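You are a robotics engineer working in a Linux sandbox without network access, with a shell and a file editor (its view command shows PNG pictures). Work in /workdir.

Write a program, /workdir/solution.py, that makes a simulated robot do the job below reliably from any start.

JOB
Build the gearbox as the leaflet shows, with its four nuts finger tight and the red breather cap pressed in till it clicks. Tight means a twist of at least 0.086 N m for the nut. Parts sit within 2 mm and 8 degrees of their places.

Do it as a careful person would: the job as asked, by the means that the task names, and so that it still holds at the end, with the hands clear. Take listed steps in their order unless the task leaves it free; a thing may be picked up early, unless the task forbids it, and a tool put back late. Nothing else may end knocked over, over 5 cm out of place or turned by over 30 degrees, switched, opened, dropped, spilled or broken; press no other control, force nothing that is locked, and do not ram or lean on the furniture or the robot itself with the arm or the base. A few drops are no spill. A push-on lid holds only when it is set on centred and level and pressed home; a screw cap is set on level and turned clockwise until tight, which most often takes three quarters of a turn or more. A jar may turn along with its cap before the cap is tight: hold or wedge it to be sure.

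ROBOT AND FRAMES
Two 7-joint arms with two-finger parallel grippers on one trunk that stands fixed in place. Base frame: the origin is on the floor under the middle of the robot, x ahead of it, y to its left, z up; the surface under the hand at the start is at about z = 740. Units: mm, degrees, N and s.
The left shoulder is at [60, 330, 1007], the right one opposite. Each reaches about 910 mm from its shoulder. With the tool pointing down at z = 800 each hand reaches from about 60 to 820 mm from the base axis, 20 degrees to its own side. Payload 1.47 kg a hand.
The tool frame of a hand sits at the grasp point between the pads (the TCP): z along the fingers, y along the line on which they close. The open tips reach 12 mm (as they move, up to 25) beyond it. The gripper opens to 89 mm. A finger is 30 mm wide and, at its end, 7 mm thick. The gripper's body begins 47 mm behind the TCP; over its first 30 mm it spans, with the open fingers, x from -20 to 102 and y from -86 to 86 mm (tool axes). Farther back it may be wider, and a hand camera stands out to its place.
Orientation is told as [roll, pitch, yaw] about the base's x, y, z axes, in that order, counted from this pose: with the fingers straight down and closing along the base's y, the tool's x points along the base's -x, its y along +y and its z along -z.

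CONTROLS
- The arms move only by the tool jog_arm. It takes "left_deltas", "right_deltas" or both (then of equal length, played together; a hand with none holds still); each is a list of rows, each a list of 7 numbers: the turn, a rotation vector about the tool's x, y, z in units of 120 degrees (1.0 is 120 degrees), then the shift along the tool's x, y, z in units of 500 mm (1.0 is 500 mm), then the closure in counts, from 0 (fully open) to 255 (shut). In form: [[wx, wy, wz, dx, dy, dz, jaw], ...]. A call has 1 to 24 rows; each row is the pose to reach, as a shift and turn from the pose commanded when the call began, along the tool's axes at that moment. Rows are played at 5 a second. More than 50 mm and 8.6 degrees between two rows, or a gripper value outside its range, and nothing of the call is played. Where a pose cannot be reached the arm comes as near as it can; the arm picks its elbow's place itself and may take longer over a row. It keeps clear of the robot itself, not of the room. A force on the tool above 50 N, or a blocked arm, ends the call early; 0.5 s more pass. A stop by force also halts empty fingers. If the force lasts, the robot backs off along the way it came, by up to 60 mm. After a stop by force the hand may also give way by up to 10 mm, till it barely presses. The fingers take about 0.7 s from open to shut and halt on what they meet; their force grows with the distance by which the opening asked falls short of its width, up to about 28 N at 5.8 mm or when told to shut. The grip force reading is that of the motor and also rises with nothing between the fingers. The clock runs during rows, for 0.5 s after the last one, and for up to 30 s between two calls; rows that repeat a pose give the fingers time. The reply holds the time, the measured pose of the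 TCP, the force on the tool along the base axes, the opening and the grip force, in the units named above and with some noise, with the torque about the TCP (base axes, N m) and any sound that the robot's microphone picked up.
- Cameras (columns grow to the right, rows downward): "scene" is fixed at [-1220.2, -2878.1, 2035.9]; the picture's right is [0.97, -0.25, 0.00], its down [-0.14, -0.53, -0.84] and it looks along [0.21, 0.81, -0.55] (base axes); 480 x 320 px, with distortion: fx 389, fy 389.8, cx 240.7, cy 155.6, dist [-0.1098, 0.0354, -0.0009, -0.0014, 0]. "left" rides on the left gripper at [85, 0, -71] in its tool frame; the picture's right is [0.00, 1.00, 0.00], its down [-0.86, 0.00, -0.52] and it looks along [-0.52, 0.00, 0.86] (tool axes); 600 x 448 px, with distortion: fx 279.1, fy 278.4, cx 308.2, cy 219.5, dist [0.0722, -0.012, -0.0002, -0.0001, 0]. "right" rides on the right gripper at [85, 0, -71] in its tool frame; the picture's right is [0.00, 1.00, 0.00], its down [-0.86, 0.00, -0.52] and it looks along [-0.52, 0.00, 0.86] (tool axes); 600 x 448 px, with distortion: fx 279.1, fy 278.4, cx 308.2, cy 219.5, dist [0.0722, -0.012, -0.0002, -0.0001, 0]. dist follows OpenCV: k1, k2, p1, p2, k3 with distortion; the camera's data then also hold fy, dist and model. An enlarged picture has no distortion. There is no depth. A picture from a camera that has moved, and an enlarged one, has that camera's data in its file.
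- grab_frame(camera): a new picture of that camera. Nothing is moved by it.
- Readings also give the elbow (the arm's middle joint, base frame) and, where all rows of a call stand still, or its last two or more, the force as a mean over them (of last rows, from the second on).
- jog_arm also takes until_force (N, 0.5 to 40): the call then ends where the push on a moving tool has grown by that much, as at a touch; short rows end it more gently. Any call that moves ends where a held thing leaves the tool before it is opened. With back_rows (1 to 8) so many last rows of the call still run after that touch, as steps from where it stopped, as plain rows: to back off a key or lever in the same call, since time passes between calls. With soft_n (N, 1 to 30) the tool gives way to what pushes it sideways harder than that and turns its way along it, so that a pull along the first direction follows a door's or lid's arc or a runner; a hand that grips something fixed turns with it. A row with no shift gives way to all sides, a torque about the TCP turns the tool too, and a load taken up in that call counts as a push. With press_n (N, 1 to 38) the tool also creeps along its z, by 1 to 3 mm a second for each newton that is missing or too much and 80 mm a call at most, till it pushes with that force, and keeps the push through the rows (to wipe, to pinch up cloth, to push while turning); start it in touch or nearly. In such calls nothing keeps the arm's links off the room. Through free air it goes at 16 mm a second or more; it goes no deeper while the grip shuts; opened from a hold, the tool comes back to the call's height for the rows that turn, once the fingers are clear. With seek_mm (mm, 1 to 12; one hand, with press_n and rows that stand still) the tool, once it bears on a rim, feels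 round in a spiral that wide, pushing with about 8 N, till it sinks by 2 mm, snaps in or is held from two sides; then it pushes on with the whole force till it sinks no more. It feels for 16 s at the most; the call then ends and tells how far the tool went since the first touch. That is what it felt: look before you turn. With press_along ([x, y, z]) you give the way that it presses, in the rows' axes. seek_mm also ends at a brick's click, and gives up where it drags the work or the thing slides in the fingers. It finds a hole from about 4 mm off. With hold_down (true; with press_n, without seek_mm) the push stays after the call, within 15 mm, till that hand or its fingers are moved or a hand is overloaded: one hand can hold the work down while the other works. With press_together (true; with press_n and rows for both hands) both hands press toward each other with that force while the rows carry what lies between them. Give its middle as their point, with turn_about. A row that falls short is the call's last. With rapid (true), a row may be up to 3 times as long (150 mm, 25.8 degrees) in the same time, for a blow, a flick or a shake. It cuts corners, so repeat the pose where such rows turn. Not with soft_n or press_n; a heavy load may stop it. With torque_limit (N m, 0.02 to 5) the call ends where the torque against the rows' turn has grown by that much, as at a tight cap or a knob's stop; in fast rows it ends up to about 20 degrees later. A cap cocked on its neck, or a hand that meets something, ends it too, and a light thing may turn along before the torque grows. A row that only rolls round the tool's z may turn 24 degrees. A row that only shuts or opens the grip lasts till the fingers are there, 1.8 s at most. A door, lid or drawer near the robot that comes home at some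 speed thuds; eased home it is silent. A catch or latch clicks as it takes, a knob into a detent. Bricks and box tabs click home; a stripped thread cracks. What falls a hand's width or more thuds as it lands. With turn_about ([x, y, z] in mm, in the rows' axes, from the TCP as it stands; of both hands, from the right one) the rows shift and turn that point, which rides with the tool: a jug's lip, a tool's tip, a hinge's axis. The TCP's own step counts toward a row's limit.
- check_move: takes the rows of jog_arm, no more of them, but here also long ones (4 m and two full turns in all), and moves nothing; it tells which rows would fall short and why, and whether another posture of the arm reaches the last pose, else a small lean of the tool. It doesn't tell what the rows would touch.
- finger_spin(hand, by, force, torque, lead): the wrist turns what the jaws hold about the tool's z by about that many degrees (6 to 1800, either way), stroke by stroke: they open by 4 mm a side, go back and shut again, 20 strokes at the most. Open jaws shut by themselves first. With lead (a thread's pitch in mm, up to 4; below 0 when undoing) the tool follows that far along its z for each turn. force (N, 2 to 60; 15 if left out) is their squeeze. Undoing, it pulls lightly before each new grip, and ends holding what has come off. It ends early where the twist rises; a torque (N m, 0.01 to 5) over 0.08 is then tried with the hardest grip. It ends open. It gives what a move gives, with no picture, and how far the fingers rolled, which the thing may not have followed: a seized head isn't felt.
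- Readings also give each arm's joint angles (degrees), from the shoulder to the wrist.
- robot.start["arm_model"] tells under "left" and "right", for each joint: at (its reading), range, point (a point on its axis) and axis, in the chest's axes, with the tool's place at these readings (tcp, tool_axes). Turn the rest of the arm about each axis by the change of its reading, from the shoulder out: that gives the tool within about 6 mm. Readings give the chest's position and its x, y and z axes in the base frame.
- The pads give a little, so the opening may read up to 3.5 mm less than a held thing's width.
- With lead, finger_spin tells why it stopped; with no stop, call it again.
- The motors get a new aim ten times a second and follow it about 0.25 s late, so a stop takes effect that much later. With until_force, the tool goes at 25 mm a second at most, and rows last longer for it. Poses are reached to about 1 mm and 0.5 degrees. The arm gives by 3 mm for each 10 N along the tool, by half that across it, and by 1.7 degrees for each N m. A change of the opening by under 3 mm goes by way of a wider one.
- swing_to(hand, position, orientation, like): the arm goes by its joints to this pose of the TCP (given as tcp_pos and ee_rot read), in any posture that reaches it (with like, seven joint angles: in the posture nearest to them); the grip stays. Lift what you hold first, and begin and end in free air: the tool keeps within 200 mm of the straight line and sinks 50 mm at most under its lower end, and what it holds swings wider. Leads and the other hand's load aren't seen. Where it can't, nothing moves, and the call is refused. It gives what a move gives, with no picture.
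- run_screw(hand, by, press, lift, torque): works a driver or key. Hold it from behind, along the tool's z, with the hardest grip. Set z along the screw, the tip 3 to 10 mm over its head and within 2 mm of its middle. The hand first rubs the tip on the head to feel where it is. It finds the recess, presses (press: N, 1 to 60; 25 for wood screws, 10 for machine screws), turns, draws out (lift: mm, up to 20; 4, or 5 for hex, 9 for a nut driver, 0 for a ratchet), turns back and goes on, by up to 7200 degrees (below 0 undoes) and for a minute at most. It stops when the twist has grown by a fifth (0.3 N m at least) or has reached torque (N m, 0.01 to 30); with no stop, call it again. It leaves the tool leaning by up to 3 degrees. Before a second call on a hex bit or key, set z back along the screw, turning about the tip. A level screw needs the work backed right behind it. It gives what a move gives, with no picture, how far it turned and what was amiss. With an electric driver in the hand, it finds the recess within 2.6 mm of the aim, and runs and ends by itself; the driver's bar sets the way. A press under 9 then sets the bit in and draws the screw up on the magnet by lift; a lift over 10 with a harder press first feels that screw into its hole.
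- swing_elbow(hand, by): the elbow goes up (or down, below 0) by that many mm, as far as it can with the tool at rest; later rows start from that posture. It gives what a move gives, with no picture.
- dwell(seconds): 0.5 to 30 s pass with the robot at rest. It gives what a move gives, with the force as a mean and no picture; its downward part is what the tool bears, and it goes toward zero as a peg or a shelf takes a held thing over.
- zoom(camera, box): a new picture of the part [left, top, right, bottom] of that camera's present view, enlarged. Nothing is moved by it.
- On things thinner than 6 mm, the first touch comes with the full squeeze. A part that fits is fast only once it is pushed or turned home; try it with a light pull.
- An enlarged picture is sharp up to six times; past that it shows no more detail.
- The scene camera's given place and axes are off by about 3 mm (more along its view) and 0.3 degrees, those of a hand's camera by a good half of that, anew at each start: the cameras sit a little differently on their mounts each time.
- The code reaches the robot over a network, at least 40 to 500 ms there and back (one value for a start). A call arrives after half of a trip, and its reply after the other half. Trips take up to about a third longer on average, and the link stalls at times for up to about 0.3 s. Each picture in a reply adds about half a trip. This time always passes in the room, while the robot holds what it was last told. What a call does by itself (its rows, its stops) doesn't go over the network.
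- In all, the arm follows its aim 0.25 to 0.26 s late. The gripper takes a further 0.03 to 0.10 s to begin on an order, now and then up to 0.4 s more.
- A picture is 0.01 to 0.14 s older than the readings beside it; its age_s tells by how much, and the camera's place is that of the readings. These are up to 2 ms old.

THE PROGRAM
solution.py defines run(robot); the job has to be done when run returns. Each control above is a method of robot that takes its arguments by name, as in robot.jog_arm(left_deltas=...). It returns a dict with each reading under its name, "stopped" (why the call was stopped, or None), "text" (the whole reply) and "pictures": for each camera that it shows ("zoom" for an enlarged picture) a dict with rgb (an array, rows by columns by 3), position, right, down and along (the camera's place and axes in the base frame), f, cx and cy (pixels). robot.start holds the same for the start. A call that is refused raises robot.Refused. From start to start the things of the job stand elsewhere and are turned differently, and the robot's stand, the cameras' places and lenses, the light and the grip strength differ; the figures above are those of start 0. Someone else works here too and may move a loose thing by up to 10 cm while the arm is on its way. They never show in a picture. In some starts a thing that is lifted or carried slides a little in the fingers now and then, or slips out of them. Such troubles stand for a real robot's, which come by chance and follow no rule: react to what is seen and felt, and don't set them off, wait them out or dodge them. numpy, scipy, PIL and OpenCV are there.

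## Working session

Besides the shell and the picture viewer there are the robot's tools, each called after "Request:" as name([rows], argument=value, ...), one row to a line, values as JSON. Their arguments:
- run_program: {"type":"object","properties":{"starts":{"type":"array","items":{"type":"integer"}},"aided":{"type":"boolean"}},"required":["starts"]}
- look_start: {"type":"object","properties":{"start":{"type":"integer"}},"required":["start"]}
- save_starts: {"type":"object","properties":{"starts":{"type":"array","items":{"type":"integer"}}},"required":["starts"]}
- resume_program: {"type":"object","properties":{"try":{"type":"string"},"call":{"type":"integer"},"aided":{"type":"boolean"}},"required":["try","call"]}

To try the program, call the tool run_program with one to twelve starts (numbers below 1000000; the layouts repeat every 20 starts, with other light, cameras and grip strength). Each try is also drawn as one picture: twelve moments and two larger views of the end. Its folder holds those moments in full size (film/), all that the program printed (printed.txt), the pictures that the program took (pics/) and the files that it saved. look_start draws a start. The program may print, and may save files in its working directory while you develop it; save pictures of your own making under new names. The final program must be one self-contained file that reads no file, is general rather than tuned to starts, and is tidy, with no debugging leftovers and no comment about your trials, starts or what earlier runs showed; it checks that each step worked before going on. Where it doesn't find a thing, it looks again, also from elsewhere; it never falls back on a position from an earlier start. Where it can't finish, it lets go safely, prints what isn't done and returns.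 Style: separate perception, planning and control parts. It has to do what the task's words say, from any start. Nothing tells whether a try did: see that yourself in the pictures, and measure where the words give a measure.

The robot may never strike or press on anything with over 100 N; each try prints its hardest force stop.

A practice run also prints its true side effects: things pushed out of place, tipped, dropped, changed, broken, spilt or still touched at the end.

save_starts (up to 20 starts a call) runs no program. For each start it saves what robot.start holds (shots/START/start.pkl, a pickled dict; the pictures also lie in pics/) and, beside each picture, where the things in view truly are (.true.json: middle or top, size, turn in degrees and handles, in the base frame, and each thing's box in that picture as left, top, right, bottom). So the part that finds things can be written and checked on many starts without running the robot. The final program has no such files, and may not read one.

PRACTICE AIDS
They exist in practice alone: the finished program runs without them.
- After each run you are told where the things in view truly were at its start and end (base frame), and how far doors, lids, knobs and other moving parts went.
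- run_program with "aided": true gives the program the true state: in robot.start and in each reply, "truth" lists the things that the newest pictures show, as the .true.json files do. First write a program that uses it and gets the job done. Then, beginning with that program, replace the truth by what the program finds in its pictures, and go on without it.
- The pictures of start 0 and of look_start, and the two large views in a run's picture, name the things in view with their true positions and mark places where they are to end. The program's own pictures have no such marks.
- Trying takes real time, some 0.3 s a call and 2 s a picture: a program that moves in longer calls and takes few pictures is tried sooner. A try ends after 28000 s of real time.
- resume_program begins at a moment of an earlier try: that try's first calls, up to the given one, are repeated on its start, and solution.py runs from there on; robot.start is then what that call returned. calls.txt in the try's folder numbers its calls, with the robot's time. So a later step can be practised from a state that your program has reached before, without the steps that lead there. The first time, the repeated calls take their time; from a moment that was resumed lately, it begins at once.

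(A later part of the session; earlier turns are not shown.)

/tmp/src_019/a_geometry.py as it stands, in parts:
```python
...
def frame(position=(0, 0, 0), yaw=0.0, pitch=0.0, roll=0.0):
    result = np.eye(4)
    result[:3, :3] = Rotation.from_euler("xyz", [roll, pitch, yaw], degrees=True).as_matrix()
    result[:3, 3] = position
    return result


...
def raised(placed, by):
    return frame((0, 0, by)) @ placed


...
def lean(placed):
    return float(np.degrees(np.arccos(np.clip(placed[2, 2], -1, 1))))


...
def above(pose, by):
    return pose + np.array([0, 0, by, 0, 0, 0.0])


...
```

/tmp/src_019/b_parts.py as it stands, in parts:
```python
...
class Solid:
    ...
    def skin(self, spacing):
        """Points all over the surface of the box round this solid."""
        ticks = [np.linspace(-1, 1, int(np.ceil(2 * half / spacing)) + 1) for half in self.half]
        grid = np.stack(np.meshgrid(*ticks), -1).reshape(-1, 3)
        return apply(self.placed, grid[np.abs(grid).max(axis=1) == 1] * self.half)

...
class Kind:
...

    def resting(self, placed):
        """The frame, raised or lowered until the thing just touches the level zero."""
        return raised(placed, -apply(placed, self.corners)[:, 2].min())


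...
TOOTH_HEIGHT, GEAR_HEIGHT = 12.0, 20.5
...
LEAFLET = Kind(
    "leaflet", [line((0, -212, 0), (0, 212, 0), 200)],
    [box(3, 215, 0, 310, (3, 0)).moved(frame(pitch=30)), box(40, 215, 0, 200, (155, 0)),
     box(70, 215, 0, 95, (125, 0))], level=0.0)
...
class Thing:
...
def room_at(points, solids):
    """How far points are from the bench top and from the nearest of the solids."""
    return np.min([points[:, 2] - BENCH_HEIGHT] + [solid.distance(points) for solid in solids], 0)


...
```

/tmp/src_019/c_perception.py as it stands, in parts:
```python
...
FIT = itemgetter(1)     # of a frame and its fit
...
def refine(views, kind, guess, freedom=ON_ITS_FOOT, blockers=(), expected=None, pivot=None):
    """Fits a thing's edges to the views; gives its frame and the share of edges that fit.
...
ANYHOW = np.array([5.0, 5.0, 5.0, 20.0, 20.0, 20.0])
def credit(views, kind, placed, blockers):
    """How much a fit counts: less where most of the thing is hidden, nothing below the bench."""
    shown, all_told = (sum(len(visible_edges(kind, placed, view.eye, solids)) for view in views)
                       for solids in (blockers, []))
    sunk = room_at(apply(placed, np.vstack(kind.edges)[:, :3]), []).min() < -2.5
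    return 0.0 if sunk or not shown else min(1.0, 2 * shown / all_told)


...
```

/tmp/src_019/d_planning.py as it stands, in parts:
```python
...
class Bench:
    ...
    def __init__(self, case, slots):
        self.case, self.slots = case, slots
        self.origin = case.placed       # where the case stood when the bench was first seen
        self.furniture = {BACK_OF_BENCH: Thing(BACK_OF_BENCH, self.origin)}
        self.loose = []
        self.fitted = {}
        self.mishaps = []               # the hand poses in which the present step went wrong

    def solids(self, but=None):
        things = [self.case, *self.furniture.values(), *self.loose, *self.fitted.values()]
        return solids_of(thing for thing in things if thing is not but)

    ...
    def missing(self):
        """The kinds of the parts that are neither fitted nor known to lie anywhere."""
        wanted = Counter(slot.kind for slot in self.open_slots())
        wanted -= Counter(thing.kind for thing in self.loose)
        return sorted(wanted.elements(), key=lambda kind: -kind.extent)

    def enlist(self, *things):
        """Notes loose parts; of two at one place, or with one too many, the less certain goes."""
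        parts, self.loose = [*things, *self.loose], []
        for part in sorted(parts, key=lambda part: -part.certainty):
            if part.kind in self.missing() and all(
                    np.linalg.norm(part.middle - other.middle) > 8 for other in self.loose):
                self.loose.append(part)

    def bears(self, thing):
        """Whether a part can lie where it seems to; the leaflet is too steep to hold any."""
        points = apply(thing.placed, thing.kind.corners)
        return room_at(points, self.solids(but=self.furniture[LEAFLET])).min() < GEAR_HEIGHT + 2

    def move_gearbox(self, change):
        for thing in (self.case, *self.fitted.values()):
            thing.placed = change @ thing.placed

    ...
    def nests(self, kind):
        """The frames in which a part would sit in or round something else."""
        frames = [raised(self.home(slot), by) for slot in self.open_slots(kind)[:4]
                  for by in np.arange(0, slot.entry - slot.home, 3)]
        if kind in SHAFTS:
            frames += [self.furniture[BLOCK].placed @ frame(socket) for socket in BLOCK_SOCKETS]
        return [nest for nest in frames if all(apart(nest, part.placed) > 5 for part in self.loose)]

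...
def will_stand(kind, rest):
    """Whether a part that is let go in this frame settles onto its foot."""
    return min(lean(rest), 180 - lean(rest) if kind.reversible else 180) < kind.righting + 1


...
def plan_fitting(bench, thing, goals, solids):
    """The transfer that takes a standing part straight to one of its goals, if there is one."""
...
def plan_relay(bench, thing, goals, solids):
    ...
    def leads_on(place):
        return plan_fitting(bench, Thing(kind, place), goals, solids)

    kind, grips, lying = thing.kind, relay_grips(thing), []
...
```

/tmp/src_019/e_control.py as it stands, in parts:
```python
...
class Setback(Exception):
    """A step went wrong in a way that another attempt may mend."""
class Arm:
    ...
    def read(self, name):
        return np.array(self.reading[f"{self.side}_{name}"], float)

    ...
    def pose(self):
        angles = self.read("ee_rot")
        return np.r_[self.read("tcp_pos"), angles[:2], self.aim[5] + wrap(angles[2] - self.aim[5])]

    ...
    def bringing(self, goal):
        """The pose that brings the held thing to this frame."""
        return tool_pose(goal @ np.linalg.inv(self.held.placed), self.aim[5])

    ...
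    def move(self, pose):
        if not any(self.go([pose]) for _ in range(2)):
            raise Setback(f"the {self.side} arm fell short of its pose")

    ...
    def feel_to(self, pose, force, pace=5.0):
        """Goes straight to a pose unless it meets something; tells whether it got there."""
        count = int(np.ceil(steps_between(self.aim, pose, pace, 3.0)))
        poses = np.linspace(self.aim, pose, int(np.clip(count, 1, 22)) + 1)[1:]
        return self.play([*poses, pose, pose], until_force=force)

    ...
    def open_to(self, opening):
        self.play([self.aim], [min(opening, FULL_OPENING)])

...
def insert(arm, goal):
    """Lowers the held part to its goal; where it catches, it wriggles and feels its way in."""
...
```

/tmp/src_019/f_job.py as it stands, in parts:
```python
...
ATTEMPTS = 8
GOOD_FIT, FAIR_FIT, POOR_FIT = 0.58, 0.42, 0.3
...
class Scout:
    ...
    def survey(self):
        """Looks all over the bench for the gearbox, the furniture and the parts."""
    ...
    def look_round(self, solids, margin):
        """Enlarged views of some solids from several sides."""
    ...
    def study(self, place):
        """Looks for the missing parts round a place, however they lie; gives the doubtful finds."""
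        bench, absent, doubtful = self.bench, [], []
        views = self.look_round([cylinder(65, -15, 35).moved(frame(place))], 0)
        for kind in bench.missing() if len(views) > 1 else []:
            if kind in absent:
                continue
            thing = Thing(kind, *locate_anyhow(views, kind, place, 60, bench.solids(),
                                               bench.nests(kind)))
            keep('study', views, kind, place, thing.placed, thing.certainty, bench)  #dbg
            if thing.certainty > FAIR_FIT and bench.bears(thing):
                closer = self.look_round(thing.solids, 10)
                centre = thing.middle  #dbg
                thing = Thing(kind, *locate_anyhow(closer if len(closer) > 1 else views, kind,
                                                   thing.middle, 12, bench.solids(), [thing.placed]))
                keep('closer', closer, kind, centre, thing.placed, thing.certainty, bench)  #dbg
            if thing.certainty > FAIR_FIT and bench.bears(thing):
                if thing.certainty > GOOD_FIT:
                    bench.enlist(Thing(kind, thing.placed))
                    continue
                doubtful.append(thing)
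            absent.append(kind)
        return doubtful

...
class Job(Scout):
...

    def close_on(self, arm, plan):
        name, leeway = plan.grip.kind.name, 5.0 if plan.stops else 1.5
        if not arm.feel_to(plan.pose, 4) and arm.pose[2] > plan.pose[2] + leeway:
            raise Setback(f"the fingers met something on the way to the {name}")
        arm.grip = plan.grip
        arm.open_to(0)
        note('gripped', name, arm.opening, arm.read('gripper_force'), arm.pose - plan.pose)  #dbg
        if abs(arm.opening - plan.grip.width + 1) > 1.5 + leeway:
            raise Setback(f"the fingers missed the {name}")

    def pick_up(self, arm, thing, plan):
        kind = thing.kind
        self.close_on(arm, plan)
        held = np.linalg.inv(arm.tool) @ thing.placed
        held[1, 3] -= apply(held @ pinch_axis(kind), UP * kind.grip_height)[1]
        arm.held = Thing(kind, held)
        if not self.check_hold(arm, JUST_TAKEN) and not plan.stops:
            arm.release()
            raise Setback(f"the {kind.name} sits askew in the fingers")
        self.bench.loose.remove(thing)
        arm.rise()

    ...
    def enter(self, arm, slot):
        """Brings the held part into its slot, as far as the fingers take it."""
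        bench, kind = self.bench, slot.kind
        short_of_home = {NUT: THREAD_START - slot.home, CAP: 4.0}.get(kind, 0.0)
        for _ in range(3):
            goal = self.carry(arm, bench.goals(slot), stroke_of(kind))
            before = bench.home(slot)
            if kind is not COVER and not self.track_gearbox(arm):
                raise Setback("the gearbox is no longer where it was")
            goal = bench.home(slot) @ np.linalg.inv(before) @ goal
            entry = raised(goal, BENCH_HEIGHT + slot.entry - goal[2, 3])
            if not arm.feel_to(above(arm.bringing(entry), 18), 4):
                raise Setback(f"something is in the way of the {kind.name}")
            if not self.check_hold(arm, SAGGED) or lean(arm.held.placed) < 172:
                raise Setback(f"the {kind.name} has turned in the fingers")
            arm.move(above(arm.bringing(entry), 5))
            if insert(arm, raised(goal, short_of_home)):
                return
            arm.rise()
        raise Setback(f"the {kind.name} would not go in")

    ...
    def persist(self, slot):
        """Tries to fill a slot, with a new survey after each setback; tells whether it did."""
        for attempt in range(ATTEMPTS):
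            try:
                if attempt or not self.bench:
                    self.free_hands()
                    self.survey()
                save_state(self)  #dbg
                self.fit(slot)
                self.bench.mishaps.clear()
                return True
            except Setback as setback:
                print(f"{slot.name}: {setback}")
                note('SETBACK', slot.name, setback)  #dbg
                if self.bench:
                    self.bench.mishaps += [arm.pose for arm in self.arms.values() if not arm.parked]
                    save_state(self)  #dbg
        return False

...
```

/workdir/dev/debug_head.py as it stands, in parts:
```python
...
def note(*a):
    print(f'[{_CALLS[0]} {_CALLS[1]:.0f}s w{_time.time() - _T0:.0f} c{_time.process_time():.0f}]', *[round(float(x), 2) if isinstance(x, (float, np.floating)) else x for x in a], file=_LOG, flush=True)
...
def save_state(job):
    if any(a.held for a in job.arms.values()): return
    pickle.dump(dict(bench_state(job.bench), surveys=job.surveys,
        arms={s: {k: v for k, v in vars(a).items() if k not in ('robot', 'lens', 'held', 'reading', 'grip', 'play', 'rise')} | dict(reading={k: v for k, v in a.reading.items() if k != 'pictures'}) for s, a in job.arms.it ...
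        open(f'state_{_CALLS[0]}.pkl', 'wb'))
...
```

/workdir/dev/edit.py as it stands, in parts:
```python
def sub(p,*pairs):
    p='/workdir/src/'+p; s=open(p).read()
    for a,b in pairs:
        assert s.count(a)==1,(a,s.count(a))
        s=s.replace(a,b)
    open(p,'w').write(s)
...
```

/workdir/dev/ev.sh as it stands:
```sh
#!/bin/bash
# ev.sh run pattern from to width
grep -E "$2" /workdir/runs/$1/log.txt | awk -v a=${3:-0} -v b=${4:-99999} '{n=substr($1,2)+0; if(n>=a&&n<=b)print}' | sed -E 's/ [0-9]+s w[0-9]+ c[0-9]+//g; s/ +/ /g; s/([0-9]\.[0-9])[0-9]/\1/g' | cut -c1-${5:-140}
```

```bash
cd /workdir && sed -n 380,707p src/c_perception.py; dev/ev.sh 019_start59 "SETBACK|plan cover|put down|inspect cover" 1 40 200
```

```text
    core = np.outer(np.linspace(-0.4, 0.4, 9), UP * kind.height)
    free = [room_at(apply(middle, core), blockers).min() > -1 for middle in frames]
    return distinct(frames[free], 8, 2 * blur)


def likely_covers(views, centre, span, blockers, random):
    """The frames about the cover's middle that fit best, each starting from one of its bosses."""
    middles = np.array([
        boss @ frame(UP * BOSS.height / 2, yaw) @ frame((0, -y, -COVER.height / 2))
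        for boss in likely_middles(views, BOSS, centre, span, blockers, 0.0, random)
        if lean(boss) < 50 for _, y in SEATS for yaw in range(0, 360, 3)])
    edges = moved_edges(np.vstack(COVER.edges)[::3], frame(-UP * COVER.height / 2))
    fields = {view: field_of(view, centre, 0.5, 1.2) for view in views}

    def score(frames):
        return sum(agreement(view, field, edges, frames) for view, field in fields.items())

    if len(middles):
        middles = climb(score, middles[np.argsort(-score(middles))[:60]], 2 * step_sizes(COVER),
                        12, random)
    return distinct(middles, 6, 3) if len(middles) else []


def step_sizes(kind):
    """Shifts and turns that each move a thing's edges by about a millimetre."""
    tilt = 70 / kind.extent
    return np.array([1, 1, max(1.3, kind.height / 25), tilt, tilt, 60 / kind.radius])


def settle(fields, kind, middle, blockers, random):
    """Lets all of a thing's edges settle into ever sharper fields; gives its frame and score."""
    lowered = frame(-UP * kind.height / 2)
    seen = {view: visible_edges(kind, middle @ lowered, view.eye, blockers) for view in fields[0]}
    seen = {view: moved_edges(edges, lowered)[random.permutation(len(edges))[:150]]
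            for view, edges in seen.items() if len(edges) >= 30}
    if len(seen) < 2:
        return middle @ lowered, 0.0
    middles = np.array([middle] * 4)
    for size, field in zip((1.0, 0.4), fields):
        def score(frames):
            return sum(agreement(view, field[view], edges, frames) for view, edges in seen.items())

        middles = climb(score, middles, size * step_sizes(kind), 7, random)[:2]
    return middles[0] @ lowered, score(middles)[0] / len(seen)


ANYHOW = np.array([5.0, 5.0, 5.0, 20.0, 20.0, 20.0])


def credit(views, kind, placed, blockers):
    """How much a fit counts: less where most of the thing is hidden, nothing below the bench."""
    shown, all_told = (sum(len(visible_edges(kind, placed, view.eye, solids)) for view in views)
                       for solids in (blockers, []))
    sunk = room_at(apply(placed, np.vstack(kind.edges)[:, :3]), []).min() < -2.5
    return 0.0 if sunk or not shown else min(1.0, 2 * shown / all_told)


def on_bench_top(kind, placed):
    """The frame of a part, put exactly on the bench top where it seems to touch that."""
    resting = raised(kind.resting(placed), BENCH_HEIGHT)
    return resting if -0.8 < resting[2, 3] - placed[2, 3] < 3 else placed


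def locate_anyhow(views, kind, centre, span, blockers, hints=()):
    """The frame of a part that lies anyhow near a place, and how well it fits.

    The hints are frames to be tried besides those that the search comes up with.
    """
    random, best, halfway = np.random.default_rng(0), (None, 0.0), frame(UP * kind.height / 2)
    blockers = [solid for solid in blockers if solid.distance(centre) < 1.5 * span + 80]
    hints = [hint @ halfway for hint in hints if apart(hint @ halfway, frame(centre)) < 1.3 * span]
    fields = [{view: field_of(view, centre, 0.2, blur) for view in views} for blur in (0.6, 0.3)]
    period = 360 / TEETH[kind][0] if kind in TEETH else kind.period % 360
    for tint in (1.0, 0.5, 2.0) if kind.colour else (0.3, 0.0, 0.6):
        if kind is COVER:
            middles = likely_covers(views, centre, span, blockers, random)
        else:
            middles = likely_middles(views, kind, centre, span, blockers, tint, random)
        middles = [middle @ frame(yaw=turn) for middle in (*middles, *hints)
                   for turn in np.unique(np.arange(3) / 3 * period)]
        found = [settle(fields, kind, middle, blockers, random) for middle in middles]
        for placed, _ in sorted(found, key=FIT)[-3:]:
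            placed, fit = refine(views, kind, placed, ANYHOW, blockers)
            fit *= credit(views, kind, placed, blockers)
            best = max(best, (on_bench_top(kind, placed), fit), key=FIT)
        if best[1] > 0.62:
            break
        jitter = nudge(random.normal(size=(8, 6)) * 2 * step_sizes(kind))
        hints = best[0] @ halfway @ jitter if best[1] > 0.3 else []
    return best


JUST_TAKEN = np.array([3.0, 0.7, 0.1, 0.3, 0.5, 2.0])
SAGGED = np.array([0.15, 0.7, 5.0, 0.3, 0.5, 2.0])
BETWEEN_PADS = np.array([5.0, 0.7, 5.0, 0.5, 15.0, 3.0])


def locate_held(view, held, width, likely):
    """Where a thing now is in the fingers (in the tool frame), and how well it fits.

    One picture hardly tells a shift along the pads from one toward their tips, so a change
    within the likely freedom is preferred unless another fits clearly better.
    """
    kind, expected, fingers = held.kind, view.tool @ held.placed, view.fingers(width + 0.8)
    pivot = view.tool @ frame((0, 0, tip_reach(width) - 6))
    lever = np.linalg.inv(pivot) @ expected
    field = cv2.GaussianBlur(edge_directions(view.smoothed(1.0), 0.012), (0, 0), 1.5)
    shifts = np.array(list(product(np.arange(-10, 10.1, 0.5), [0.0], np.arange(-6, 14.1, 0.5))))
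    changes, scores = [], []
    for tilt in np.arange(-24, 24.1, 2.0):
        placed = pivot @ frame(pitch=tilt) @ lever
        edges = moved_edges(visible_edges(kind, placed, view.eye, fingers), placed)[::2]
        if not len(edges):
            return held.placed, 0.0
        along = unit(view.project(edges[:, :3] + 0.01 * edges[:, 3:]) - view.project(edges[:, :3]))
        pixels = view.project(edges[:, :3] + (shifts @ view.tool[:3, :3].T)[:, None])
        scores.append(np.sum(sample(field, pixels) * doubled(along), axis=-1).mean(axis=1))
        changes.append(np.hstack([shifts, np.tile([0, tilt, 0], (len(shifts), 1))]))
    changes = np.array(changes)

    def best_within(freedom, starts):
        ranks = scores - 0.015 * np.sum((changes / freedom) ** 2, axis=-1)
        best = changes[np.arange(len(ranks)), ranks.argmax(axis=1)][np.argsort(-ranks.max(axis=1))]
        return max((refine([view], kind, pivot @ nudge(change) @ lever, freedom, fingers, expected,
                           pivot) for change in best[:starts]), key=FIT)

    usual, other = best_within(likely, 1), best_within(BETWEEN_PADS, 3)
    note('   held', *[x for p, f in (usual, other) for x in (change_between(pivot, p @ np.linalg.inv(lever)), f)])  #dbg
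    placed, fit = other if other[1] > usual[1] + 0.15 else usual
    return np.linalg.inv(view.tool) @ placed, fit


def locate_seated(views, kind, home, blockers):
    """The frame of a part that should sit at home, and how well it fits."""
    guess, _ = search(views[:1], kind, home, 4, np.arange(-10, 10.1), max(0.3, kind.radius / 100),
                      blockers)
    return refine(views, kind, guess, np.array([0.3, 0.3, 5, 1, 1, 20.0]), blockers, home)


def calibrate(views, readings, case):
    """Finds a hand camera's mount error and bias, and the case, from views round the case."""
    bias = np.mean([view.told[:3, 3] - apply(tool, CAMERA_MOUNT[:3, 3])
                    for view, tool in zip(views, readings)], axis=0)

    def sightings(depth):
        for view in views:
            view.correct(np.r_[depth * UP, 0, 0, 0], bias)
        return [search([view], CASE, case, 14, np.arange(-2, 2.1), 0.6) for view in views]

    depth = max(np.arange(-9, 9.1, 3), key=lambda depth: sum(map(FIT, sightings(depth))))
    matches, fits = [], []
    for view, (placed, _) in zip(views, sightings(depth)):
        placed, fit = refine([view], CASE, placed, np.array([5, 5, 3, 0.5, 0.5, 3.0]))
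        edges = visible_edges(CASE, placed, view.eye)
        matches.append(match_edges(view, edges[edges[:, 2] == CASE_RINGS], placed, 0.4))
        fits.append(fit)
    note('   calviews', depth, np.array(fits))  #dbg
    if np.mean(fits) < 0.56:
        return None

    def residuals(trial):
        for match in matches:
            match.view.correct(trial[:6], bias)
        placed = case @ frame((*trial[6:8], 0), trial[8])
        misses = np.concatenate([match.misses(placed) * match.weights for match in matches])
        return np.r_[soften(misses, 0.15), 0.1 * trial[:3], 0.8 * trial[3:6]]

    solved = least_squares(residuals, np.zeros(9)).x
    return solved[:6], bias, case @ frame((*solved[6:8], 0), solved[8])


def bench_colour(view):
    """The colour of the bench top, which is most of what is bright in a wide view."""
    pixels = view.rgb[view.clear > 0][::7].astype(np.float32)
    brightness = pixels.sum(axis=1)
    return np.median(pixels[brightness > 0.8 * np.percentile(brightness, 85)], axis=0)


def colour_masks(view):
    """Pixel masks of the parts' colours, judged against the bench top's own colour."""
    rgb = cv2.GaussianBlur(view.rgb.astype(np.float32), (0, 0), 0.7)
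    bench = bench_colour(view) if view.bench_colour is None else view.bench_colour
    red, green, blue = np.moveaxis(np.log((rgb + 8) / (bench + 8)), -1, 0)
    masks = {"blue": (blue - red > 0.4) & (blue - green > 0.2),
             "red": (red - green > 0.35) & (red - green > 2 * (green - blue)),
             "yellow": (green - blue > 0.2) & (red - green > -0.03) & (red - blue > 0.3),
             "green": (green - red > 0.12) & (blue - green < 0.1),
             "dark": np.maximum(red, blue) < -0.95}
    masks["black"] = (green < -1.0) & (2 * green - red - blue < 0.12)
    masks["steel"] = ~(masks["blue"] | masks["red"] | masks["yellow"] | masks["green"])
    return masks


def yellow_share(views, placed, mark):
    """How yellow the views are, on average, along a mark on the case or the cover."""
    points = apply(placed, np.add(mark, np.outer(np.linspace(-15, 15, 7), [1, 0, 0])))
    return np.mean([sample(colour_masks(view)["yellow"].astype(np.float32),
                           view.project(points)[None]) for view in views])


def find_marked(views, kind, centre, span):
    """Finds the case or the cover by its rings, and its heading by the yellow mark."""
    mark = (0, 89.2, CASE_FLOOR) if kind is CASE else (0, 73.9, COVER_PLATE)
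    rings = Kind(kind.name, [moved_edges(ring, frame((0, -SEATS[1][1], 0)))
                             for ring in seat_rings(kind.level)], [], kind.level)
    middle, _ = search(views, rings, frame((*centre[:2], BENCH_HEIGHT)), span,
                       np.arange(0, 180, 3.0), 1.6)
    middle, score = search(views, rings, middle, 6, np.arange(-3, 3.1, 0.75), 0.8)
    ways = [middle @ frame(yaw=turn) @ frame((0, -SEATS[1][1], 0)) for turn in (0, 180)]
    shares = [yellow_share(views, way, mark) for way in ways]
    note('marked', kind.name, score, shares, ways[np.argmax(shares)][:3, 3], heading(ways[np.argmax(shares)]))  #dbg
    return Thing(kind, ways[np.argmax(shares)]) if score > 0.3 and max(shares) > 0.03 else None


def find_leaflet(views, case):
    """Finds the foot of the leaflet, which stands behind the case."""
    placed, score = search(views, LEAFLET, case @ frame((230, 0, 0)), 190,
                           np.arange(-32, 32.1, 0.6), 2.0)
    note('leaflet', score, placed[:3, 3], heading(placed))  #dbg
    return Thing(LEAFLET, placed) if score > 0.3 else None


def on_bench(case, points, margin=0.0):
    """Whether points lie on the stretch of bench round the case that the parts are laid out on."""
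    x, y, _ = np.moveaxis(apply(np.linalg.inv(case), points), -1, 0)
    return (x > margin - 212) & (x < 420 - margin) & (np.abs(y) < 630 - margin)


def blobs(mask, closing):
    kernel = cv2.getStructuringElement(cv2.MORPH_ELLIPSE, (closing, closing))
    closed = cv2.morphologyEx(mask.astype(np.uint8), cv2.MORPH_CLOSE, kernel)
    for contour in cv2.findContours(closed, cv2.RETR_EXTERNAL, cv2.CHAIN_APPROX_NONE)[0]:
        if len(contour) >= 12:
            yield contour


def spot_patches(view, case, solids):
    """The patches on the bench in a wide view, clear of the solids: their kinds and middles."""
    pixels = np.dstack(np.indices(view.clear.shape)[::-1])
    ground = view.on_level(pixels, BENCH_HEIGHT)
    steep = unit(view.eye - ground)[..., 2] > 0.55
    usable = view.clear & (1 - view.covered_by(solids, 6)) & on_bench(case, ground) & steep
    inner = cv2.erode(usable, np.ones((3, 3), np.uint8), borderValue=0)
    masks = colour_masks(view)
    busy = np.any([contrast(view.smoothed(0.8)) > 0.045,
                   *(masks[colour] for colour in ("blue", "red", "yellow", "dark"))], axis=0)
    for contour in blobs(busy & (usable > 0), 3):
        outline = contour[:, 0]
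        filled = cv2.drawContours(np.zeros_like(usable), [contour], 0, 1, -1)
        share = {name: mask[filled > 0].mean() for name, mask in masks.items()}
        flat = view.on_level(outline, BENCH_HEIGHT + 8)[:, :2].astype(np.float32)
        area = cv2.contourArea(flat) * unit(view.eye - np.r_[flat.mean(axis=0), BENCH_HEIGHT])[2]
        kind, colour = classify(share, area, 1 - inner[outline[:, 1], outline[:, 0]].mean())
        depth = cv2.distanceTransform(filled, cv2.DIST_L2, 3)
        core = masks[colour] & (filled > 0) if colour else depth > 0.75 * depth.max()
        if area > 80:
            level = 0.6 * kind.level if kind else 8
            yield kind, view.on_level(pixels[core].mean(axis=0), BENCH_HEIGHT + level) - UP * level


def classify(share, area, cut):
    """The kind of part that a patch is, if any, and the colour that marks its middle."""
    if cut > 0.3:
        return None, None
    if share["yellow"] > 0.3 and 1200 < area < 5500:
        return LARGE_GEAR, "yellow"
    if share["red"] > 0.2 and 120 < area < 1000:
        return CAP, "red"
    if share["blue"] > 0.08 and 350 < area < 1700:
        return BEARING, "blue"
    if max(share["yellow"], share["red"], share["blue"], share["green"]) > 0.25:
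        return None, None
    if share["dark"] > 0.2 and 550 < area < 1900:
        return SMALL_GEAR, "dark"
    if cut < 0.1 and 110 < area < 600:
        return NUT, None
    if cut < 0.2 and 650 < area < 2200:
        return PINION_SHAFT, None
    return None, None


def spot_in_all(views, case, solids):
    """Joins the views' patches into things, of no kind where none is plain; the surest first."""
    groups = []
    for view in views:
        for kind, middle in spot_patches(view, case, solids):
            group = next((g for g in groups if np.linalg.norm(g[0][1] - middle) < 18), None)
            if group is None:
                groups.append(group := [])
            group.append((kind, middle))
    things = []
    for group in sorted(groups, key=len, reverse=True):
        kinds = [kind for kind, _ in group if kind]
        kind = max(kinds, key=kinds.count, default=None)
        middle = np.median([middle for seen, middle in group if seen is kind], axis=0)
        things.append(Thing(kind, frame(middle)))
    return things


def best_view(views, thing, blockers):
    """The wide view that shows most of a thing, from close by."""
    def merit(view):
        points = apply(thing.placed, np.vstack(thing.kind.edges)[::9, :3])
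        clear = sample(view.clear, view.project(points)[None])[0]
        sight = points[:, None] + unit(view.eye - points)[:, None] * np.arange(10, 200, 4)[:, None]
        shown = room_at(sight.reshape(-1, 3), blockers).reshape(len(points), -1).min(axis=1) > 0
        return np.mean(clear * shown) ** 2 / np.linalg.norm(view.eye - thing.position)

    return max(sorted(views, key=lambda view: apart(view.camera, thing.placed))[:5], key=merit)


def find_block(views, case):
    """Finds the blue block in which the two plain shafts stand."""
    patches = []
    for view in views:
        for contour in blobs(colour_masks(view)["blue"] & (view.clear > 0), 5):
            flat = view.on_level(contour[:, 0], BENCH_HEIGHT + BLOCK.level)
            area = cv2.contourArea(flat[:, :2].astype(np.float32))
            if 4000 < area < 18000 and on_bench(case, flat, -20).all():
                patches.append((abs(area - 11500), tuple(flat.mean(axis=0)[:2])))
    if not patches:
        return None
    placed, _ = search(views, BLOCK, frame((*min(patches)[1], BENCH_HEIGHT)), 70,
                       np.arange(-90, 90, 1.5), 1.6)
    placed, score = search(views, BLOCK, placed, 5, np.arange(-2, 2.1, 0.5), 0.8)
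    note('block', score, placed[:3, 3], heading(placed))  #dbg
    return Thing(BLOCK, placed) if score > 0.3 else None
```

```bash
cd /workdir && cat dev/ev.sh; grep -n -E "SETBACK|plan cover|put down cover|inspect cover|DROP" runs/019_start59/log.txt | cut -c1-200 | head -60; ls runs/019_start59 | grep state
```

```text
#!/bin/bash
# ev.sh run pattern from to width
grep -E "$2" /workdir/runs/$1/log.txt | awk -v a=${3:-0} -v b=${4:-99999} '{n=substr($1,2)+0; if(n>=a&&n<=b)print}' | sed -E 's/ [0-9]+s w[0-9]+ c[0-9]+//g; s/ +/ /g; s/([0-9]\.[0-9])[0-9]/\1/g' | cut -c1-${5:-140}
35:[55 108s w154 c19] inspect cover [508.81 111.15 740.  ] -179.74 moved [0.09 0.35] fit 0.78
146:[169 327s w478 c48] DROP at row 1 of 10 [344.54  37.64 911.56  -0.     0.02 -84.44]
147:[169 327s w478 c48] SETBACK short shaft let fall
170:[200 381s w557 c55] inspect cover [508.92 111.21 740.  ] -179.66 moved [0.12 0.07] fit 0.8
250:[289 593s w869 c101] DROP at row 4 of 14 [368.41  82.71 910.84   0.     0.01  93.49]
251:[289 593s w869 c101] SETBACK long shaft let fall
286:[337 677s w1009 c121] inspect cover [508.94 111.03 740.  ] -179.65 moved [ 0.02 -0.18] fit 0.79
395:[452 925s w1406 c167] plan cover left [506.84 114.8  803.75   0.    -0.   102.35] 49.3 11.98 RELAY 0>0
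398:[456 936s w1426 c170] inspect cover [508.93 111.35 740.  ] -179.6 moved [-0.01  0.32] fit 0.78
399:[456 936s w1430 c172] plan cover left [506.82 115.12 803.75   0.    -0.   102.4 ] 49.3 11.97 RELAY 0>0
407:[466 964s w1480 c174] put down cover [-0.36  0.73  0.68] 0.14 [-0.1 -0.2 -4. ]
409:[469 969s w1488 c175] plan cover left [476.45 143.64 803.75   0.     0.   120.07] 49.3 11.78 RELAY 0>0
411:[471 972s w1505 c179] inspect cover [479.65 140.42 740.  ] -161.69 moved [ 0.05 -0.28] fit 0.74
412:[471 972s w1510 c181] plan cover left [476.49 143.35 803.75  -0.    -0.   120.31] 49.3 11.78 RELAY 0>0
420:[481 1000s w1559 c183] put down cover [-0.26 -0.19 -0.16] 0.35 [ 0.  -0.5 -2.8]
422:[484 1004s w1565 c184] plan cover left [476.65 142.9  803.75   0.     0.   119.94] 49.3 11.78 RELAY 0>0
424:[486 1007s w1576 c188] inspect cover [479.62 140.31 740.  ] -161.76 moved [-0.18  0.37] fit 0.72
425:[486 1007s w1578 c189] plan cover left [476.46 143.25 803.75  -0.    -0.   120.24] 49.3 11.78 RELAY 0>0
433:[496 1034s w1626 c191] put down cover [-0.04 -0.26 -0.08] 0.31 [ 0.8  0.8 -3.4]
435:[499 1039s w1633 c192] plan cover left [476.87 142.79 803.75   0.     0.   120.18] 49.3 11.78 RELAY 0>0
437:[501 1042s w1642 c196] inspect cover [479.97 140.12 740.  ] -161.66 moved [-0.06  0.27] fit 0.73
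438:[501 1042s w1644 c197] plan cover left [476.8  143.05 803.75  -0.     0.   120.34] 49.3 11.78 RELAY 0>0
446:[511 1069s w1689 c199] put down cover [0.03 0.52 0.16] 0.21 [ 0.3 -0.3 -3.8]
448:[514 1074s w1697 c201] plan cover left [476.95 143.42 803.75   0.     0.   120.  ] 49.3 11.78 RELAY 0>0
450:[516 1076s w1705 c204] inspect cover [480.06 140.63 740.  ] -161.77 moved [-0.04  0.16] fit 0.72
451:[516 1076s w1709 c206] plan cover left [476.9  143.57 803.75  -0.    -0.   120.23] 49.3 11.78 RELAY 0>0
459:[526 1104s w1755 c208] put down cover [-0.01  0.26  0.08] 0.05 [ 1.  -0.7 -2.9]
461:[529 1108s w1762 c209] plan cover left [476.84 143.19 803.75   0.     0.   119.91] 49.3 11.78 RELAY 0>0
463:[531 1111s w1770 c212] inspect cover [479.46 140.45 740.  ] -161.93 moved [-0.52  0.22] fit 0.75
464:[531 1111s w1772 c214] plan cover left [476.31 143.4  803.75  -0.    -0.   120.07] 49.3 11.78 RELAY 0>0
472:[541 1138s w1814 c216] put down cover [ 0.04 -0.39  0.31] 0.11 [ 0.5  0.2 -2.7]
474:[544 1142s w1820 c216] SETBACK cover no hand can bring the cover to the case
520:[605 1258s w2032 c241] plan cover left [480.84 143.91 803.92   0.09   0.1   95.86] 49.3 11.87 RELAY 0>0
522:[607 1264s w2043 c244] inspect cover [480.09 139.65 740.18] -161.93 moved [0.15 0.09] fit 0.77
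523:[607 1264s w2044 c246] plan cover left [480.98 144.01 803.92   0.09   0.1   96.07] 49.3 11.88 RELAY 0>0
531:[617 1292s w2089 c248] put down cover [-0.    0.02  0.29] 0.21 [-0.4  0.5 -3.3]
533:[620 1296s w2093 c248] plan cover right [ 484.07  135.63  803.8     0.      0.   -216.04] 49.3 13.19 direct
536:[624 1305s w2113 c252] inspect cover [480.86 139.91 740.  ] -138.15 moved [ 0.8  -0.18] fit 0.7
537:[624 1305s w2113 c252] plan cover right [ 484.86  135.44  803.8    -0.      0.   -216.15] 49.3 13.21 direct
620:[708 1471s w2404 c263] DROP at row 2 of 16 [402.52 204.3  888.7    0.    -0.   127.16]
621:[708 1471s w2404 c263] SETBACK breather cap let fall
698:[801 1671s w2661 c299] DROP at row 1 of 10 [ 396.96 -273.04  787.79   -0.      0.   -125.94]
699:[801 1671s w2661 c299] SETBACK nut 1 let fall
state_101.pkl
state_121.pkl
state_141.pkl
state_159.pkl
state_169.pkl
state_243.pkl
state_276.pkl
state_289.pkl
state_356.pkl
state_387.pkl
state_409.pkl
state_428.pkl
state_450.pkl
state_544.pkl
state_603.pkl
state_638.pkl
state_658.pkl
state_678.pkl
state_698.pkl
state_708.pkl
state_760.pkl
state_792.pkl
state_801.pkl
state_81.pkl
state_850.pkl
```

```bash
cd /workdir && cat dev/edit.py && python3 - <<'EOF'
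import sys; sys.path.insert(0,'dev')
from edit import *
sub('d_planning.py',
("""        self.mishaps = []               # the hand poses in which the present step went wrong
""","""        self.mishaps = []               # the hand poses in which the present step went wrong
        self.missed = []                # the parts that the fingers didn't find as they were seen
"""),
("""        return plan_fitting(bench, Thing(kind, place), goals, solids)
""","""        return all(plan_fitting(bench, Thing(kind, place @ frame((by, by, 0), by)), goals, solids)
                   for by in (-6, 6))
"""))
s=open('src/d_planning.py').read()
a=s.index("    def bears(self"); b=s.index("    def move_gearbox")
s=s[:a]+'''    def credence(self, thing):
        """How far a find is believed.

        Not at all high in the air, on the steep leaflet or in the place of a known part; less
        where nothing that is known bears it, and where the fingers have missed it before.
        """
        def is_at(other):
            return other.kind is thing.kind and np.linalg.norm(other.middle - thing.middle) < 6

        points = np.vstack([solid.skin(6) for solid in thing.solids])
        gap = room_at(points, self.solids(but=self.furniture[LEAFLET])).min()
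        if gap > GEAR_HEIGHT or any(map(is_at, (*self.loose, *self.fitted.values()))):
            return 0.0
        missed = any(will_stand(thing.kind, np.linalg.inv(other.placed) @ thing.placed, 15)
                     for other in filter(is_at, self.missed))
        return 0.75 if missed or gap > 3 else 1.0

'''+s[b:]
open('src/d_planning.py','w').write(s)
EOF
sed -n 1,118p src/a_geometry.py; grep -n "will_stand\|bears" src/*.py dev/*.py | cut -c1-150
```

```text
def sub(p,*pairs):
    p='/workdir/src/'+p; s=open(p).read()
    for a,b in pairs:
        assert s.count(a)==1,(a,s.count(a))
        s=s.replace(a,b)
    open(p,'w').write(s)
def between(p,a,b,new):
    p='/workdir/src/'+p; s=open(p).read(); assert s.count(a)==1,(a,s.count(a))
    i=s.index(a); j=s.index(b,i) if b else len(s); open(p,'w').write(s[:i]+new+s[j:])
"""Builds the two-stage gearbox of the leaflet with two arms and their hand cameras.

The file has five parts: geometry, perception, planning, control and the job itself.
Lengths are in mm, angles in degrees and forces in N. A frame is a 4 x 4 matrix; a hand
pose is the vector [x, y, z, roll, pitch, yaw] with a yaw that is not wrapped.
"""
from collections import Counter
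from contextlib import suppress
from dataclasses import dataclass, replace
from functools import cached_property, lru_cache
from heapq import heapify, heappop, heappush
from itertools import islice, product
from operator import itemgetter

import cv2
import numpy as np
from scipy.optimize import least_squares
from scipy.spatial.transform import Rotation


# ======================================================================================
# Geometry
# ======================================================================================

UP = np.array([0.0, 0.0, 1.0])


def frame(position=(0, 0, 0), yaw=0.0, pitch=0.0, roll=0.0):
    result = np.eye(4)
    result[:3, :3] = Rotation.from_euler("xyz", [roll, pitch, yaw], degrees=True).as_matrix()
    result[:3, 3] = position
    return result


def nudge(change):
    """The frame of a change (a shift and a rotation vector), or the frames of many."""
    change = np.asarray(change, float)
    rows = change.reshape(-1, 6)
    result = np.zeros((len(rows), 4, 4))
    result[:, :3, :3] = Rotation.from_rotvec(rows[:, 3:], degrees=True).as_matrix()
    result[:, :3, 3], result[:, 3, 3] = rows[:, :3], 1
    return result.reshape(*change.shape[:-1], 4, 4)


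def change_between(first, second):
    """The shift and rotation vector, in the first frame's axes, that lead to the second."""
    step = np.linalg.inv(first) @ second
    return np.r_[step[:3, 3], Rotation.from_matrix(step[:3, :3]).as_rotvec(degrees=True)]


def apply(placed, points):
    return np.asarray(points, float) @ placed[:3, :3].T + placed[:3, 3]


def raised(placed, by):
    return frame((0, 0, by)) @ placed


def heading(placed):
    return float(np.degrees(np.arctan2(placed[1, 0], placed[0, 0])))


def lean(placed):
    return float(np.degrees(np.arccos(np.clip(placed[2, 2], -1, 1))))


def apart(first, second):
    """The level distance between two frames."""
    return float(np.linalg.norm(first[:2, 3] - second[:2, 3]))


def wrap(angle, period=360.0):
    return (angle + period / 2) % period - period / 2


def unit(vectors):
    return vectors / np.maximum(np.linalg.norm(vectors, axis=-1, keepdims=True), 1e-9)


def spokes(angles):
    radians = np.radians(np.asarray(angles, float))
    return np.stack([np.cos(radians), np.sin(radians), np.zeros_like(radians)], axis=-1)


FINGERS_DOWN = np.diag([-1.0, 1.0, -1.0, 1.0])
CAMERA_MOUNT = frame((85.1, 0, -71.3), pitch=-31.1) @ frame(yaw=90)
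FULL_OPENING = 89.0
SIDE_SIGN = {"left": 1.0, "right": -1.0}


def tool_frame(pose):
    return frame(pose[:3], pose[5], pose[4], pose[3]) @ FINGERS_DOWN


def tool_pose(tool, near_yaw):
    """The hand pose of a tool frame, with its yaw on the branch next to near_yaw."""
    roll, pitch, yaw = Rotation.from_matrix((tool @ FINGERS_DOWN)[:3, :3]).as_euler(
        "xyz", degrees=True)
    return np.r_[tool[:3, 3], roll, pitch, near_yaw + wrap(yaw - near_yaw)]


def above(pose, by):
    return pose + np.array([0, 0, by, 0, 0, 0.0])


def tip_reach(opening):
    """How far the fingertips stand beyond the TCP; they swing on 55 mm links."""
    return float(np.sqrt(55.0 ** 2 - (opening / 2 - 9.0) ** 2) - 29.85)


def shoulder(side):
    return np.array([60.0, 330.0 * SIDE_SIGN[side], 1007.0])


def bearing_from_shoulder(side, position):
    offset = np.asarray(position)[:2] - shoulder(side)[:2]
    return float(np.degrees(np.arctan2(offset[1], offset[0])))

src/d_planning.py:58:        where nothing that is known bears it, and where the fingers have missed it before.
src/d_planning.py:67:        missed = any(will_stand(thing.kind, np.linalg.inv(other.placed) @ thing.placed, 15)
src/d_planning.py:307:def will_stand(kind, rest):
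src/d_planning.py:323:        if will_stand(kind, rest):
src/d_planning.py:490:            places = standing if will_stand(thing.kind, rest) else lying
src/d_planning.py:502:             if will_stand(kind, grip.rest)]
src/f_job.py:181:            if thing.certainty > FAIR_FIT and bench.bears(thing):
src/f_job.py:187:            if thing.certainty > FAIR_FIT and bench.bears(thing):
src/f_job.py:353:        if will_stand(kind, stop):
dev/test_rescue.py:25:        th.placed=frame((*stop[:2,3],740),heading(stop)) if will_stand(k,stop) else stop
dev/test_rescue.py:26:        if not will_stand(k,stop):
dev/test_states.py:20:        if will_stand(k,stop): th.placed=frame((*stop[:2,3],740),heading(stop))
```

```bash
cd /workdir && python3 - <<'EOF'
import sys; sys.path.insert(0,'dev')
from edit import *
sub('b_parts.py',
('''    def resting(self, placed):
''','''    def tilt(self, placed):
        """How far it is from standing upright in this frame."""
        return min(lean(placed), 180 - lean(placed)) if self.reversible else lean(placed)

    def resting(self, placed):
'''))
sub('d_planning.py',
("""will_stand(thing.kind, np.linalg.inv(other.placed) @ thing.placed, 15)
""","""thing.kind.tilt(np.linalg.inv(other.placed) @ thing.placed) < 15
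"""),
("""    return min(lean(rest), 180 - lean(rest) if kind.reversible else 180) < kind.righting + 1
""","""    return kind.tilt(rest) < kind.righting + 1
"""))
sub('c_perception.py',
("""def locate_anyhow(views, kind, centre, span, blockers, hints=()):""","""def locate_anyhow(views, kind, centre, span, blockers, hints, credence):"""),
("""    The hints are frames to be tried besides those that the search comes up with.
""","""    The hints are frames to be tried besides those that the search comes up with; the credence
    tells how far a find is to be believed.
"""),
("""        for placed, _ in sorted(found, key=FIT)[-3:]:
            placed, fit = refine(views, kind, placed, ANYHOW, blockers)
            fit *= credit(views, kind, placed, blockers)
""","""        found.sort(key=lambda find: FIT(find) * credence(Thing(kind, find[0])))
        for placed, _ in found[-3:]:
            placed, fit = refine(views, kind, placed, ANYHOW, blockers)
            fit *= credit(views, kind, placed, blockers) * credence(Thing(kind, placed))
"""))
sub('f_job.py',
("""                                               bench.nests(kind)))
""","""                                               bench.nests(kind), bench.credence))
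"""),
("""            if thing.certainty > FAIR_FIT and bench.bears(thing):
                closer = self.look_round(thing.solids, 10)
""","""            if thing.certainty > FAIR_FIT:
                closer = self.look_round(thing.solids, 10)
"""),
("""                thing = Thing(kind, *locate_anyhow(closer if len(closer) > 1 else views, kind,
                                                   thing.middle, 12, bench.solids(), [thing.placed]))
""","""                thing = Thing(kind, *locate_anyhow(
                    closer if len(closer) > 1 else views, kind, thing.middle, 12, bench.solids(),
                    [thing.placed], bench.credence))
"""),
("""            if thing.certainty > FAIR_FIT and bench.bears(thing):
                if thing.certainty > GOOD_FIT:
                    bench.enlist(Thing(kind, thing.placed))
                    continue
                doubtful.append(thing)
            absent.append(kind)
""","""            if thing.certainty > GOOD_FIT:
                bench.enlist(Thing(kind, thing.placed))
            else:
                absent.append(kind)
                doubtful += [thing] if thing.certainty > FAIR_FIT else []
"""),
("""    def close_on(self, arm, plan):
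        name, leeway = plan.grip.kind.name, 5.0 if plan.stops else 1.5
        if not arm.feel_to(plan.pose, 4) and arm.pose[2] > plan.pose[2] + leeway:
            raise Setback(f"the fingers met something on the way to the {name}")
        arm.grip = plan.grip
        arm.open_to(0)
        note('gripped', name, arm.opening, arm.read('gripper_force'), arm.pose - plan.pose)  #dbg
        if abs(arm.opening - plan.grip.width + 1) > 1.5 + leeway:
            raise Setback(f"the fingers missed the {name}")
""","""    def close_on(self, arm, thing, plan):
        leeway = 5.0 if plan.stops else 1.5
        reached = arm.feel_to(plan.pose, 4) or arm.pose[2] < plan.pose[2] + leeway
        if reached:
            arm.grip = plan.grip
            arm.open_to(0)
            note('gripped', thing.kind.name, arm.opening, arm.read('gripper_force'), arm.pose - plan.pose)  #dbg
        if not reached or abs(arm.opening - plan.grip.width + 1) > 1.5 + leeway:
            self.bench.missed.append(Thing(thing.kind, thing.placed))
            failure = "missed" if reached else "met something on the way to"
            raise Setback(f"the fingers {failure} the {thing.kind.name}")
"""),
("""        self.close_on(arm, plan)
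        held =""","""        self.close_on(arm, thing, plan)
        held ="""),
("""                self.close_on(arm, plan)
            else:""","""                self.close_on(arm, thing, plan)
            else:"""),
("""            arm.move(above(arm.bringing(entry), 5))
            if insert(arm, raised(goal, short_of_home)):
""","""            if (arm.feel_to(above(arm.bringing(entry), 5), 4)
                    and insert(arm, raised(goal, short_of_home))):
"""),
("""                    self.survey()
                save_state(self)  #dbg
""","""                    self.survey()
                    if attempt < ATTEMPTS // 2 and self.bench.missing():
                        raise Setback(f"a {self.bench.missing()[0].name} is not in sight")
                save_state(self)  #dbg
"""))
EOF
grep -n "def keep" -A12 dev/debug_head.py; cat dev/lib.py | head -30; ls runs/019_start43/*.pkl runs/019_start44/*.pkl runs/019_start55/*.pkl runs/019_start41/*.pkl | grep -E "study|closer" | sed 's#runs/019_##' | tr '\n' ' '
```

```text
38:def keep(tag, views, kind, centre, placed, fit, bench):
39-    note(tag, kind.name, centre, *([Thing(kind, placed).middle, lean(placed)] if placed is not None else []), 'fit', fit)
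40-    pickle.dump(dict(views=[{k: x for k, x in vars(v).items() if k != 'blurred'} for v in views], kind=kind.name, centre=centre, placed=placed, fit=fit, bench=bench_state(bench)),
41-                open(f'{tag}_{_CALLS[0]}_{kind.name.replace(" ", "")}.pkl', 'wb'))
42-    if placed is not None:
43-        for k, v in enumerate(views): snap(v, kind, placed, f'{tag}{k}', bench.solids())
44-def save_state(job):
45-    if any(a.held for a in job.arms.values()): return
46-    pickle.dump(dict(bench_state(job.bench), surveys=job.surveys,
47-        arms={s: {k: v for k, v in vars(a).items() if k not in ('robot', 'lens', 'held', 'reading', 'grip', 'play', 'rise')} | dict(reading={k: v for k, v in a.reading.items() if k != 'pictures'}) for s, a in job.arms.items()}),
48-        open(f'state_{_CALLS[0]}.pkl', 'wb'))
49-def load_bench(d, slots):
50-    T = lambda t: Thing(_KINDS[t[0]], t[1])
import glob,pickle,json,time,sys
DEBUG_BLOBS=None
def note(*a): print(*a)
for f in sorted(glob.glob('/workdir/src/*.py')): exec(compile(open(f).read(),f,'exec'))
np.set_printoptions(suppress=True,precision=2,linewidth=200)
def truth_of(start,log=()):
    th={}
    for c in ['left','right','scene']:
        for t in json.load(open(f'/workdir/shots/{start%20}/pics/000_{c}.true.json'))['things']: th[(t['name'],tuple(t['centre']))]=t
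    for l in log:
        for t in l[2]: th[(t['name'],tuple(t['centre']))]=t
    return list(th.values())
def draw(view,kind,placed,im=None,col=(0,255,0),blockers=()):
    im=view.rgb.copy() if im is None else im
    for u,v in view.project(apply(placed,visible_edges(kind,placed,view.eye,blockers)[:,:3])):
        if 0<=u<im.shape[1]-1 and 0<=v<im.shape[0]-1: im[int(v):int(v)+2,int(u):int(u)+2]=col
    return im
def sheet(ims,cols,name,sc=1):
    ims=[cv2.resize(i,None,fx=sc,fy=sc,interpolation=cv2.INTER_AREA) for i in ims]
    h=max(i.shape[0] for i in ims);w=max(i.shape[1] for i in ims);M=np.zeros((-(-len(ims)//cols)*h,cols*w,3),np.uint8)
    for k,i in enumerate(ims): M[k//cols*h:k//cols*h+i.shape[0],k%cols*w:k%cols*w+i.shape[1]]=i
    cv2.imwrite(f'/workdir/view/{name}.png',M[...,::-1])
start41/closer_271_largegear.pkl start41/closer_475_ballbearing.pkl start41/closer_592_nut.pkl start41/closer_610_ballbearing.pkl start41/closer_675_ballbearing.pkl start41/closer_738_ballbearing.pkl start41/closer_795_ballbearing.pkl start41/closer_866_ballbearing.pkl start41/study_265_largegear.pkl start41/study_469_ballbearing.pkl start41/study_586_ballbearing.pkl start41/study_586_nut.pkl start41/study_598_ballbearing.pkl start41/study_604_ballbearing.pkl start41/study_661_ballbearing.pkl start41/study_669_ballbearing.pkl start41/study_732_ballbearing.pkl start41/study_789_ballbearing.pkl start41/study_852_ballbearing.pkl start41/study_860_ballbearing.pkl start43/closer_170_ballbearing.pkl start43/closer_251_nut.pkl start43/closer_271_ballbearing.pkl start43/closer_357_ballbearing.pkl start43/closer_442_ballbearing.pkl start43/closer_530_ballbearing.pkl start43/study_158_ballbearing.pkl start43/study_164_ballbearing.pkl start43/study_245_ballbearing.pkl start43/study_245_nut.pkl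 start43/study_259_ballbearing.pkl start43/study_265_ballbearing.pkl start43/study_343_ballbearing.pkl start43/study_351_ballbearing.pkl start43/study_430_ballbearing.pkl start43/study_436_ballbearing.pkl start43/study_512_ballbearing.pkl start43/study_518_ballbearing.pkl start43/study_524_ballbearing.pkl start44/closer_1020_ballbearing.pkl start44/closer_1083_ballbearing.pkl start44/closer_1150_ballbearing.pkl start44/closer_1219_ballbearing.pkl start44/closer_1243_ballbearing.pkl start44/closer_192_ballbearing.pkl start44/closer_272_ballbearing.pkl start44/closer_561_shortshaft.pkl start44/closer_585_ballbearing.pkl start44/closer_612_shortshaft.pkl start44/closer_796_cover.pkl start44/closer_814_ballbearing.pkl start44/closer_955_ballbearing.pkl start44/study_1008_ballbearing.pkl start44/study_1014_ballbearing.pkl start44/study_1071_ballbearing.pkl start44/study_1077_ballbearing.pkl start44/study_1136_ballbearing.pkl start44/study_1144_ballbearing.pkl start44/study_1207_ballbearing.pkl start44/study_1213_ballbearing.pkl start44/study_1225_ballbearing.pkl start44/study_1231_ballbearing.pkl start44/study_1237_ballbearing.pkl start44/study_178_ballbearing.pkl start44/study_186_ballbearing.pkl start44/study_260_ballbearing.pkl start44/study_266_ballbearing.pkl start44/study_555_shortshaft.pkl start44/study_561_ballbearing.pkl start44/study_567_ballbearing.pkl start44/study_573_ballbearing.pkl start44/study_579_ballbearing.pkl start44/study_606_shortshaft.pkl start44/study_790_cover.pkl start44/study_796_ballbearing.pkl start44/study_802_ballbearing.pkl start44/study_808_ballbearing.pkl start44/study_949_ballbearing.pkl start55/closer_240_shortshaft.pkl start55/closer_383_smallgear.pkl start55/closer_397_smallgear.pkl start55/closer_474_smallgear.pkl start55/closer_560_smallgear.pkl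 start55/closer_629_smallgear.pkl start55/closer_643_smallgear.pkl start55/closer_727_smallgear.pkl start55/study_222_shortshaft.pkl start55/study_228_shortshaft.pkl start55/study_234_shortshaft.pkl start55/study_377_smallgear.pkl start55/study_391_smallgear.pkl start55/study_460_smallgear.pkl start55/study_468_smallgear.pkl start55/study_538_smallgear.pkl start55/study_548_smallgear.pkl start55/study_554_smallgear.pkl start55/study_623_smallgear.pkl start55/study_637_smallgear.pkl start55/study_705_smallgear.pkl start55/study_715_smallgear.pkl start55/study_721_smallgear.pkl 
```

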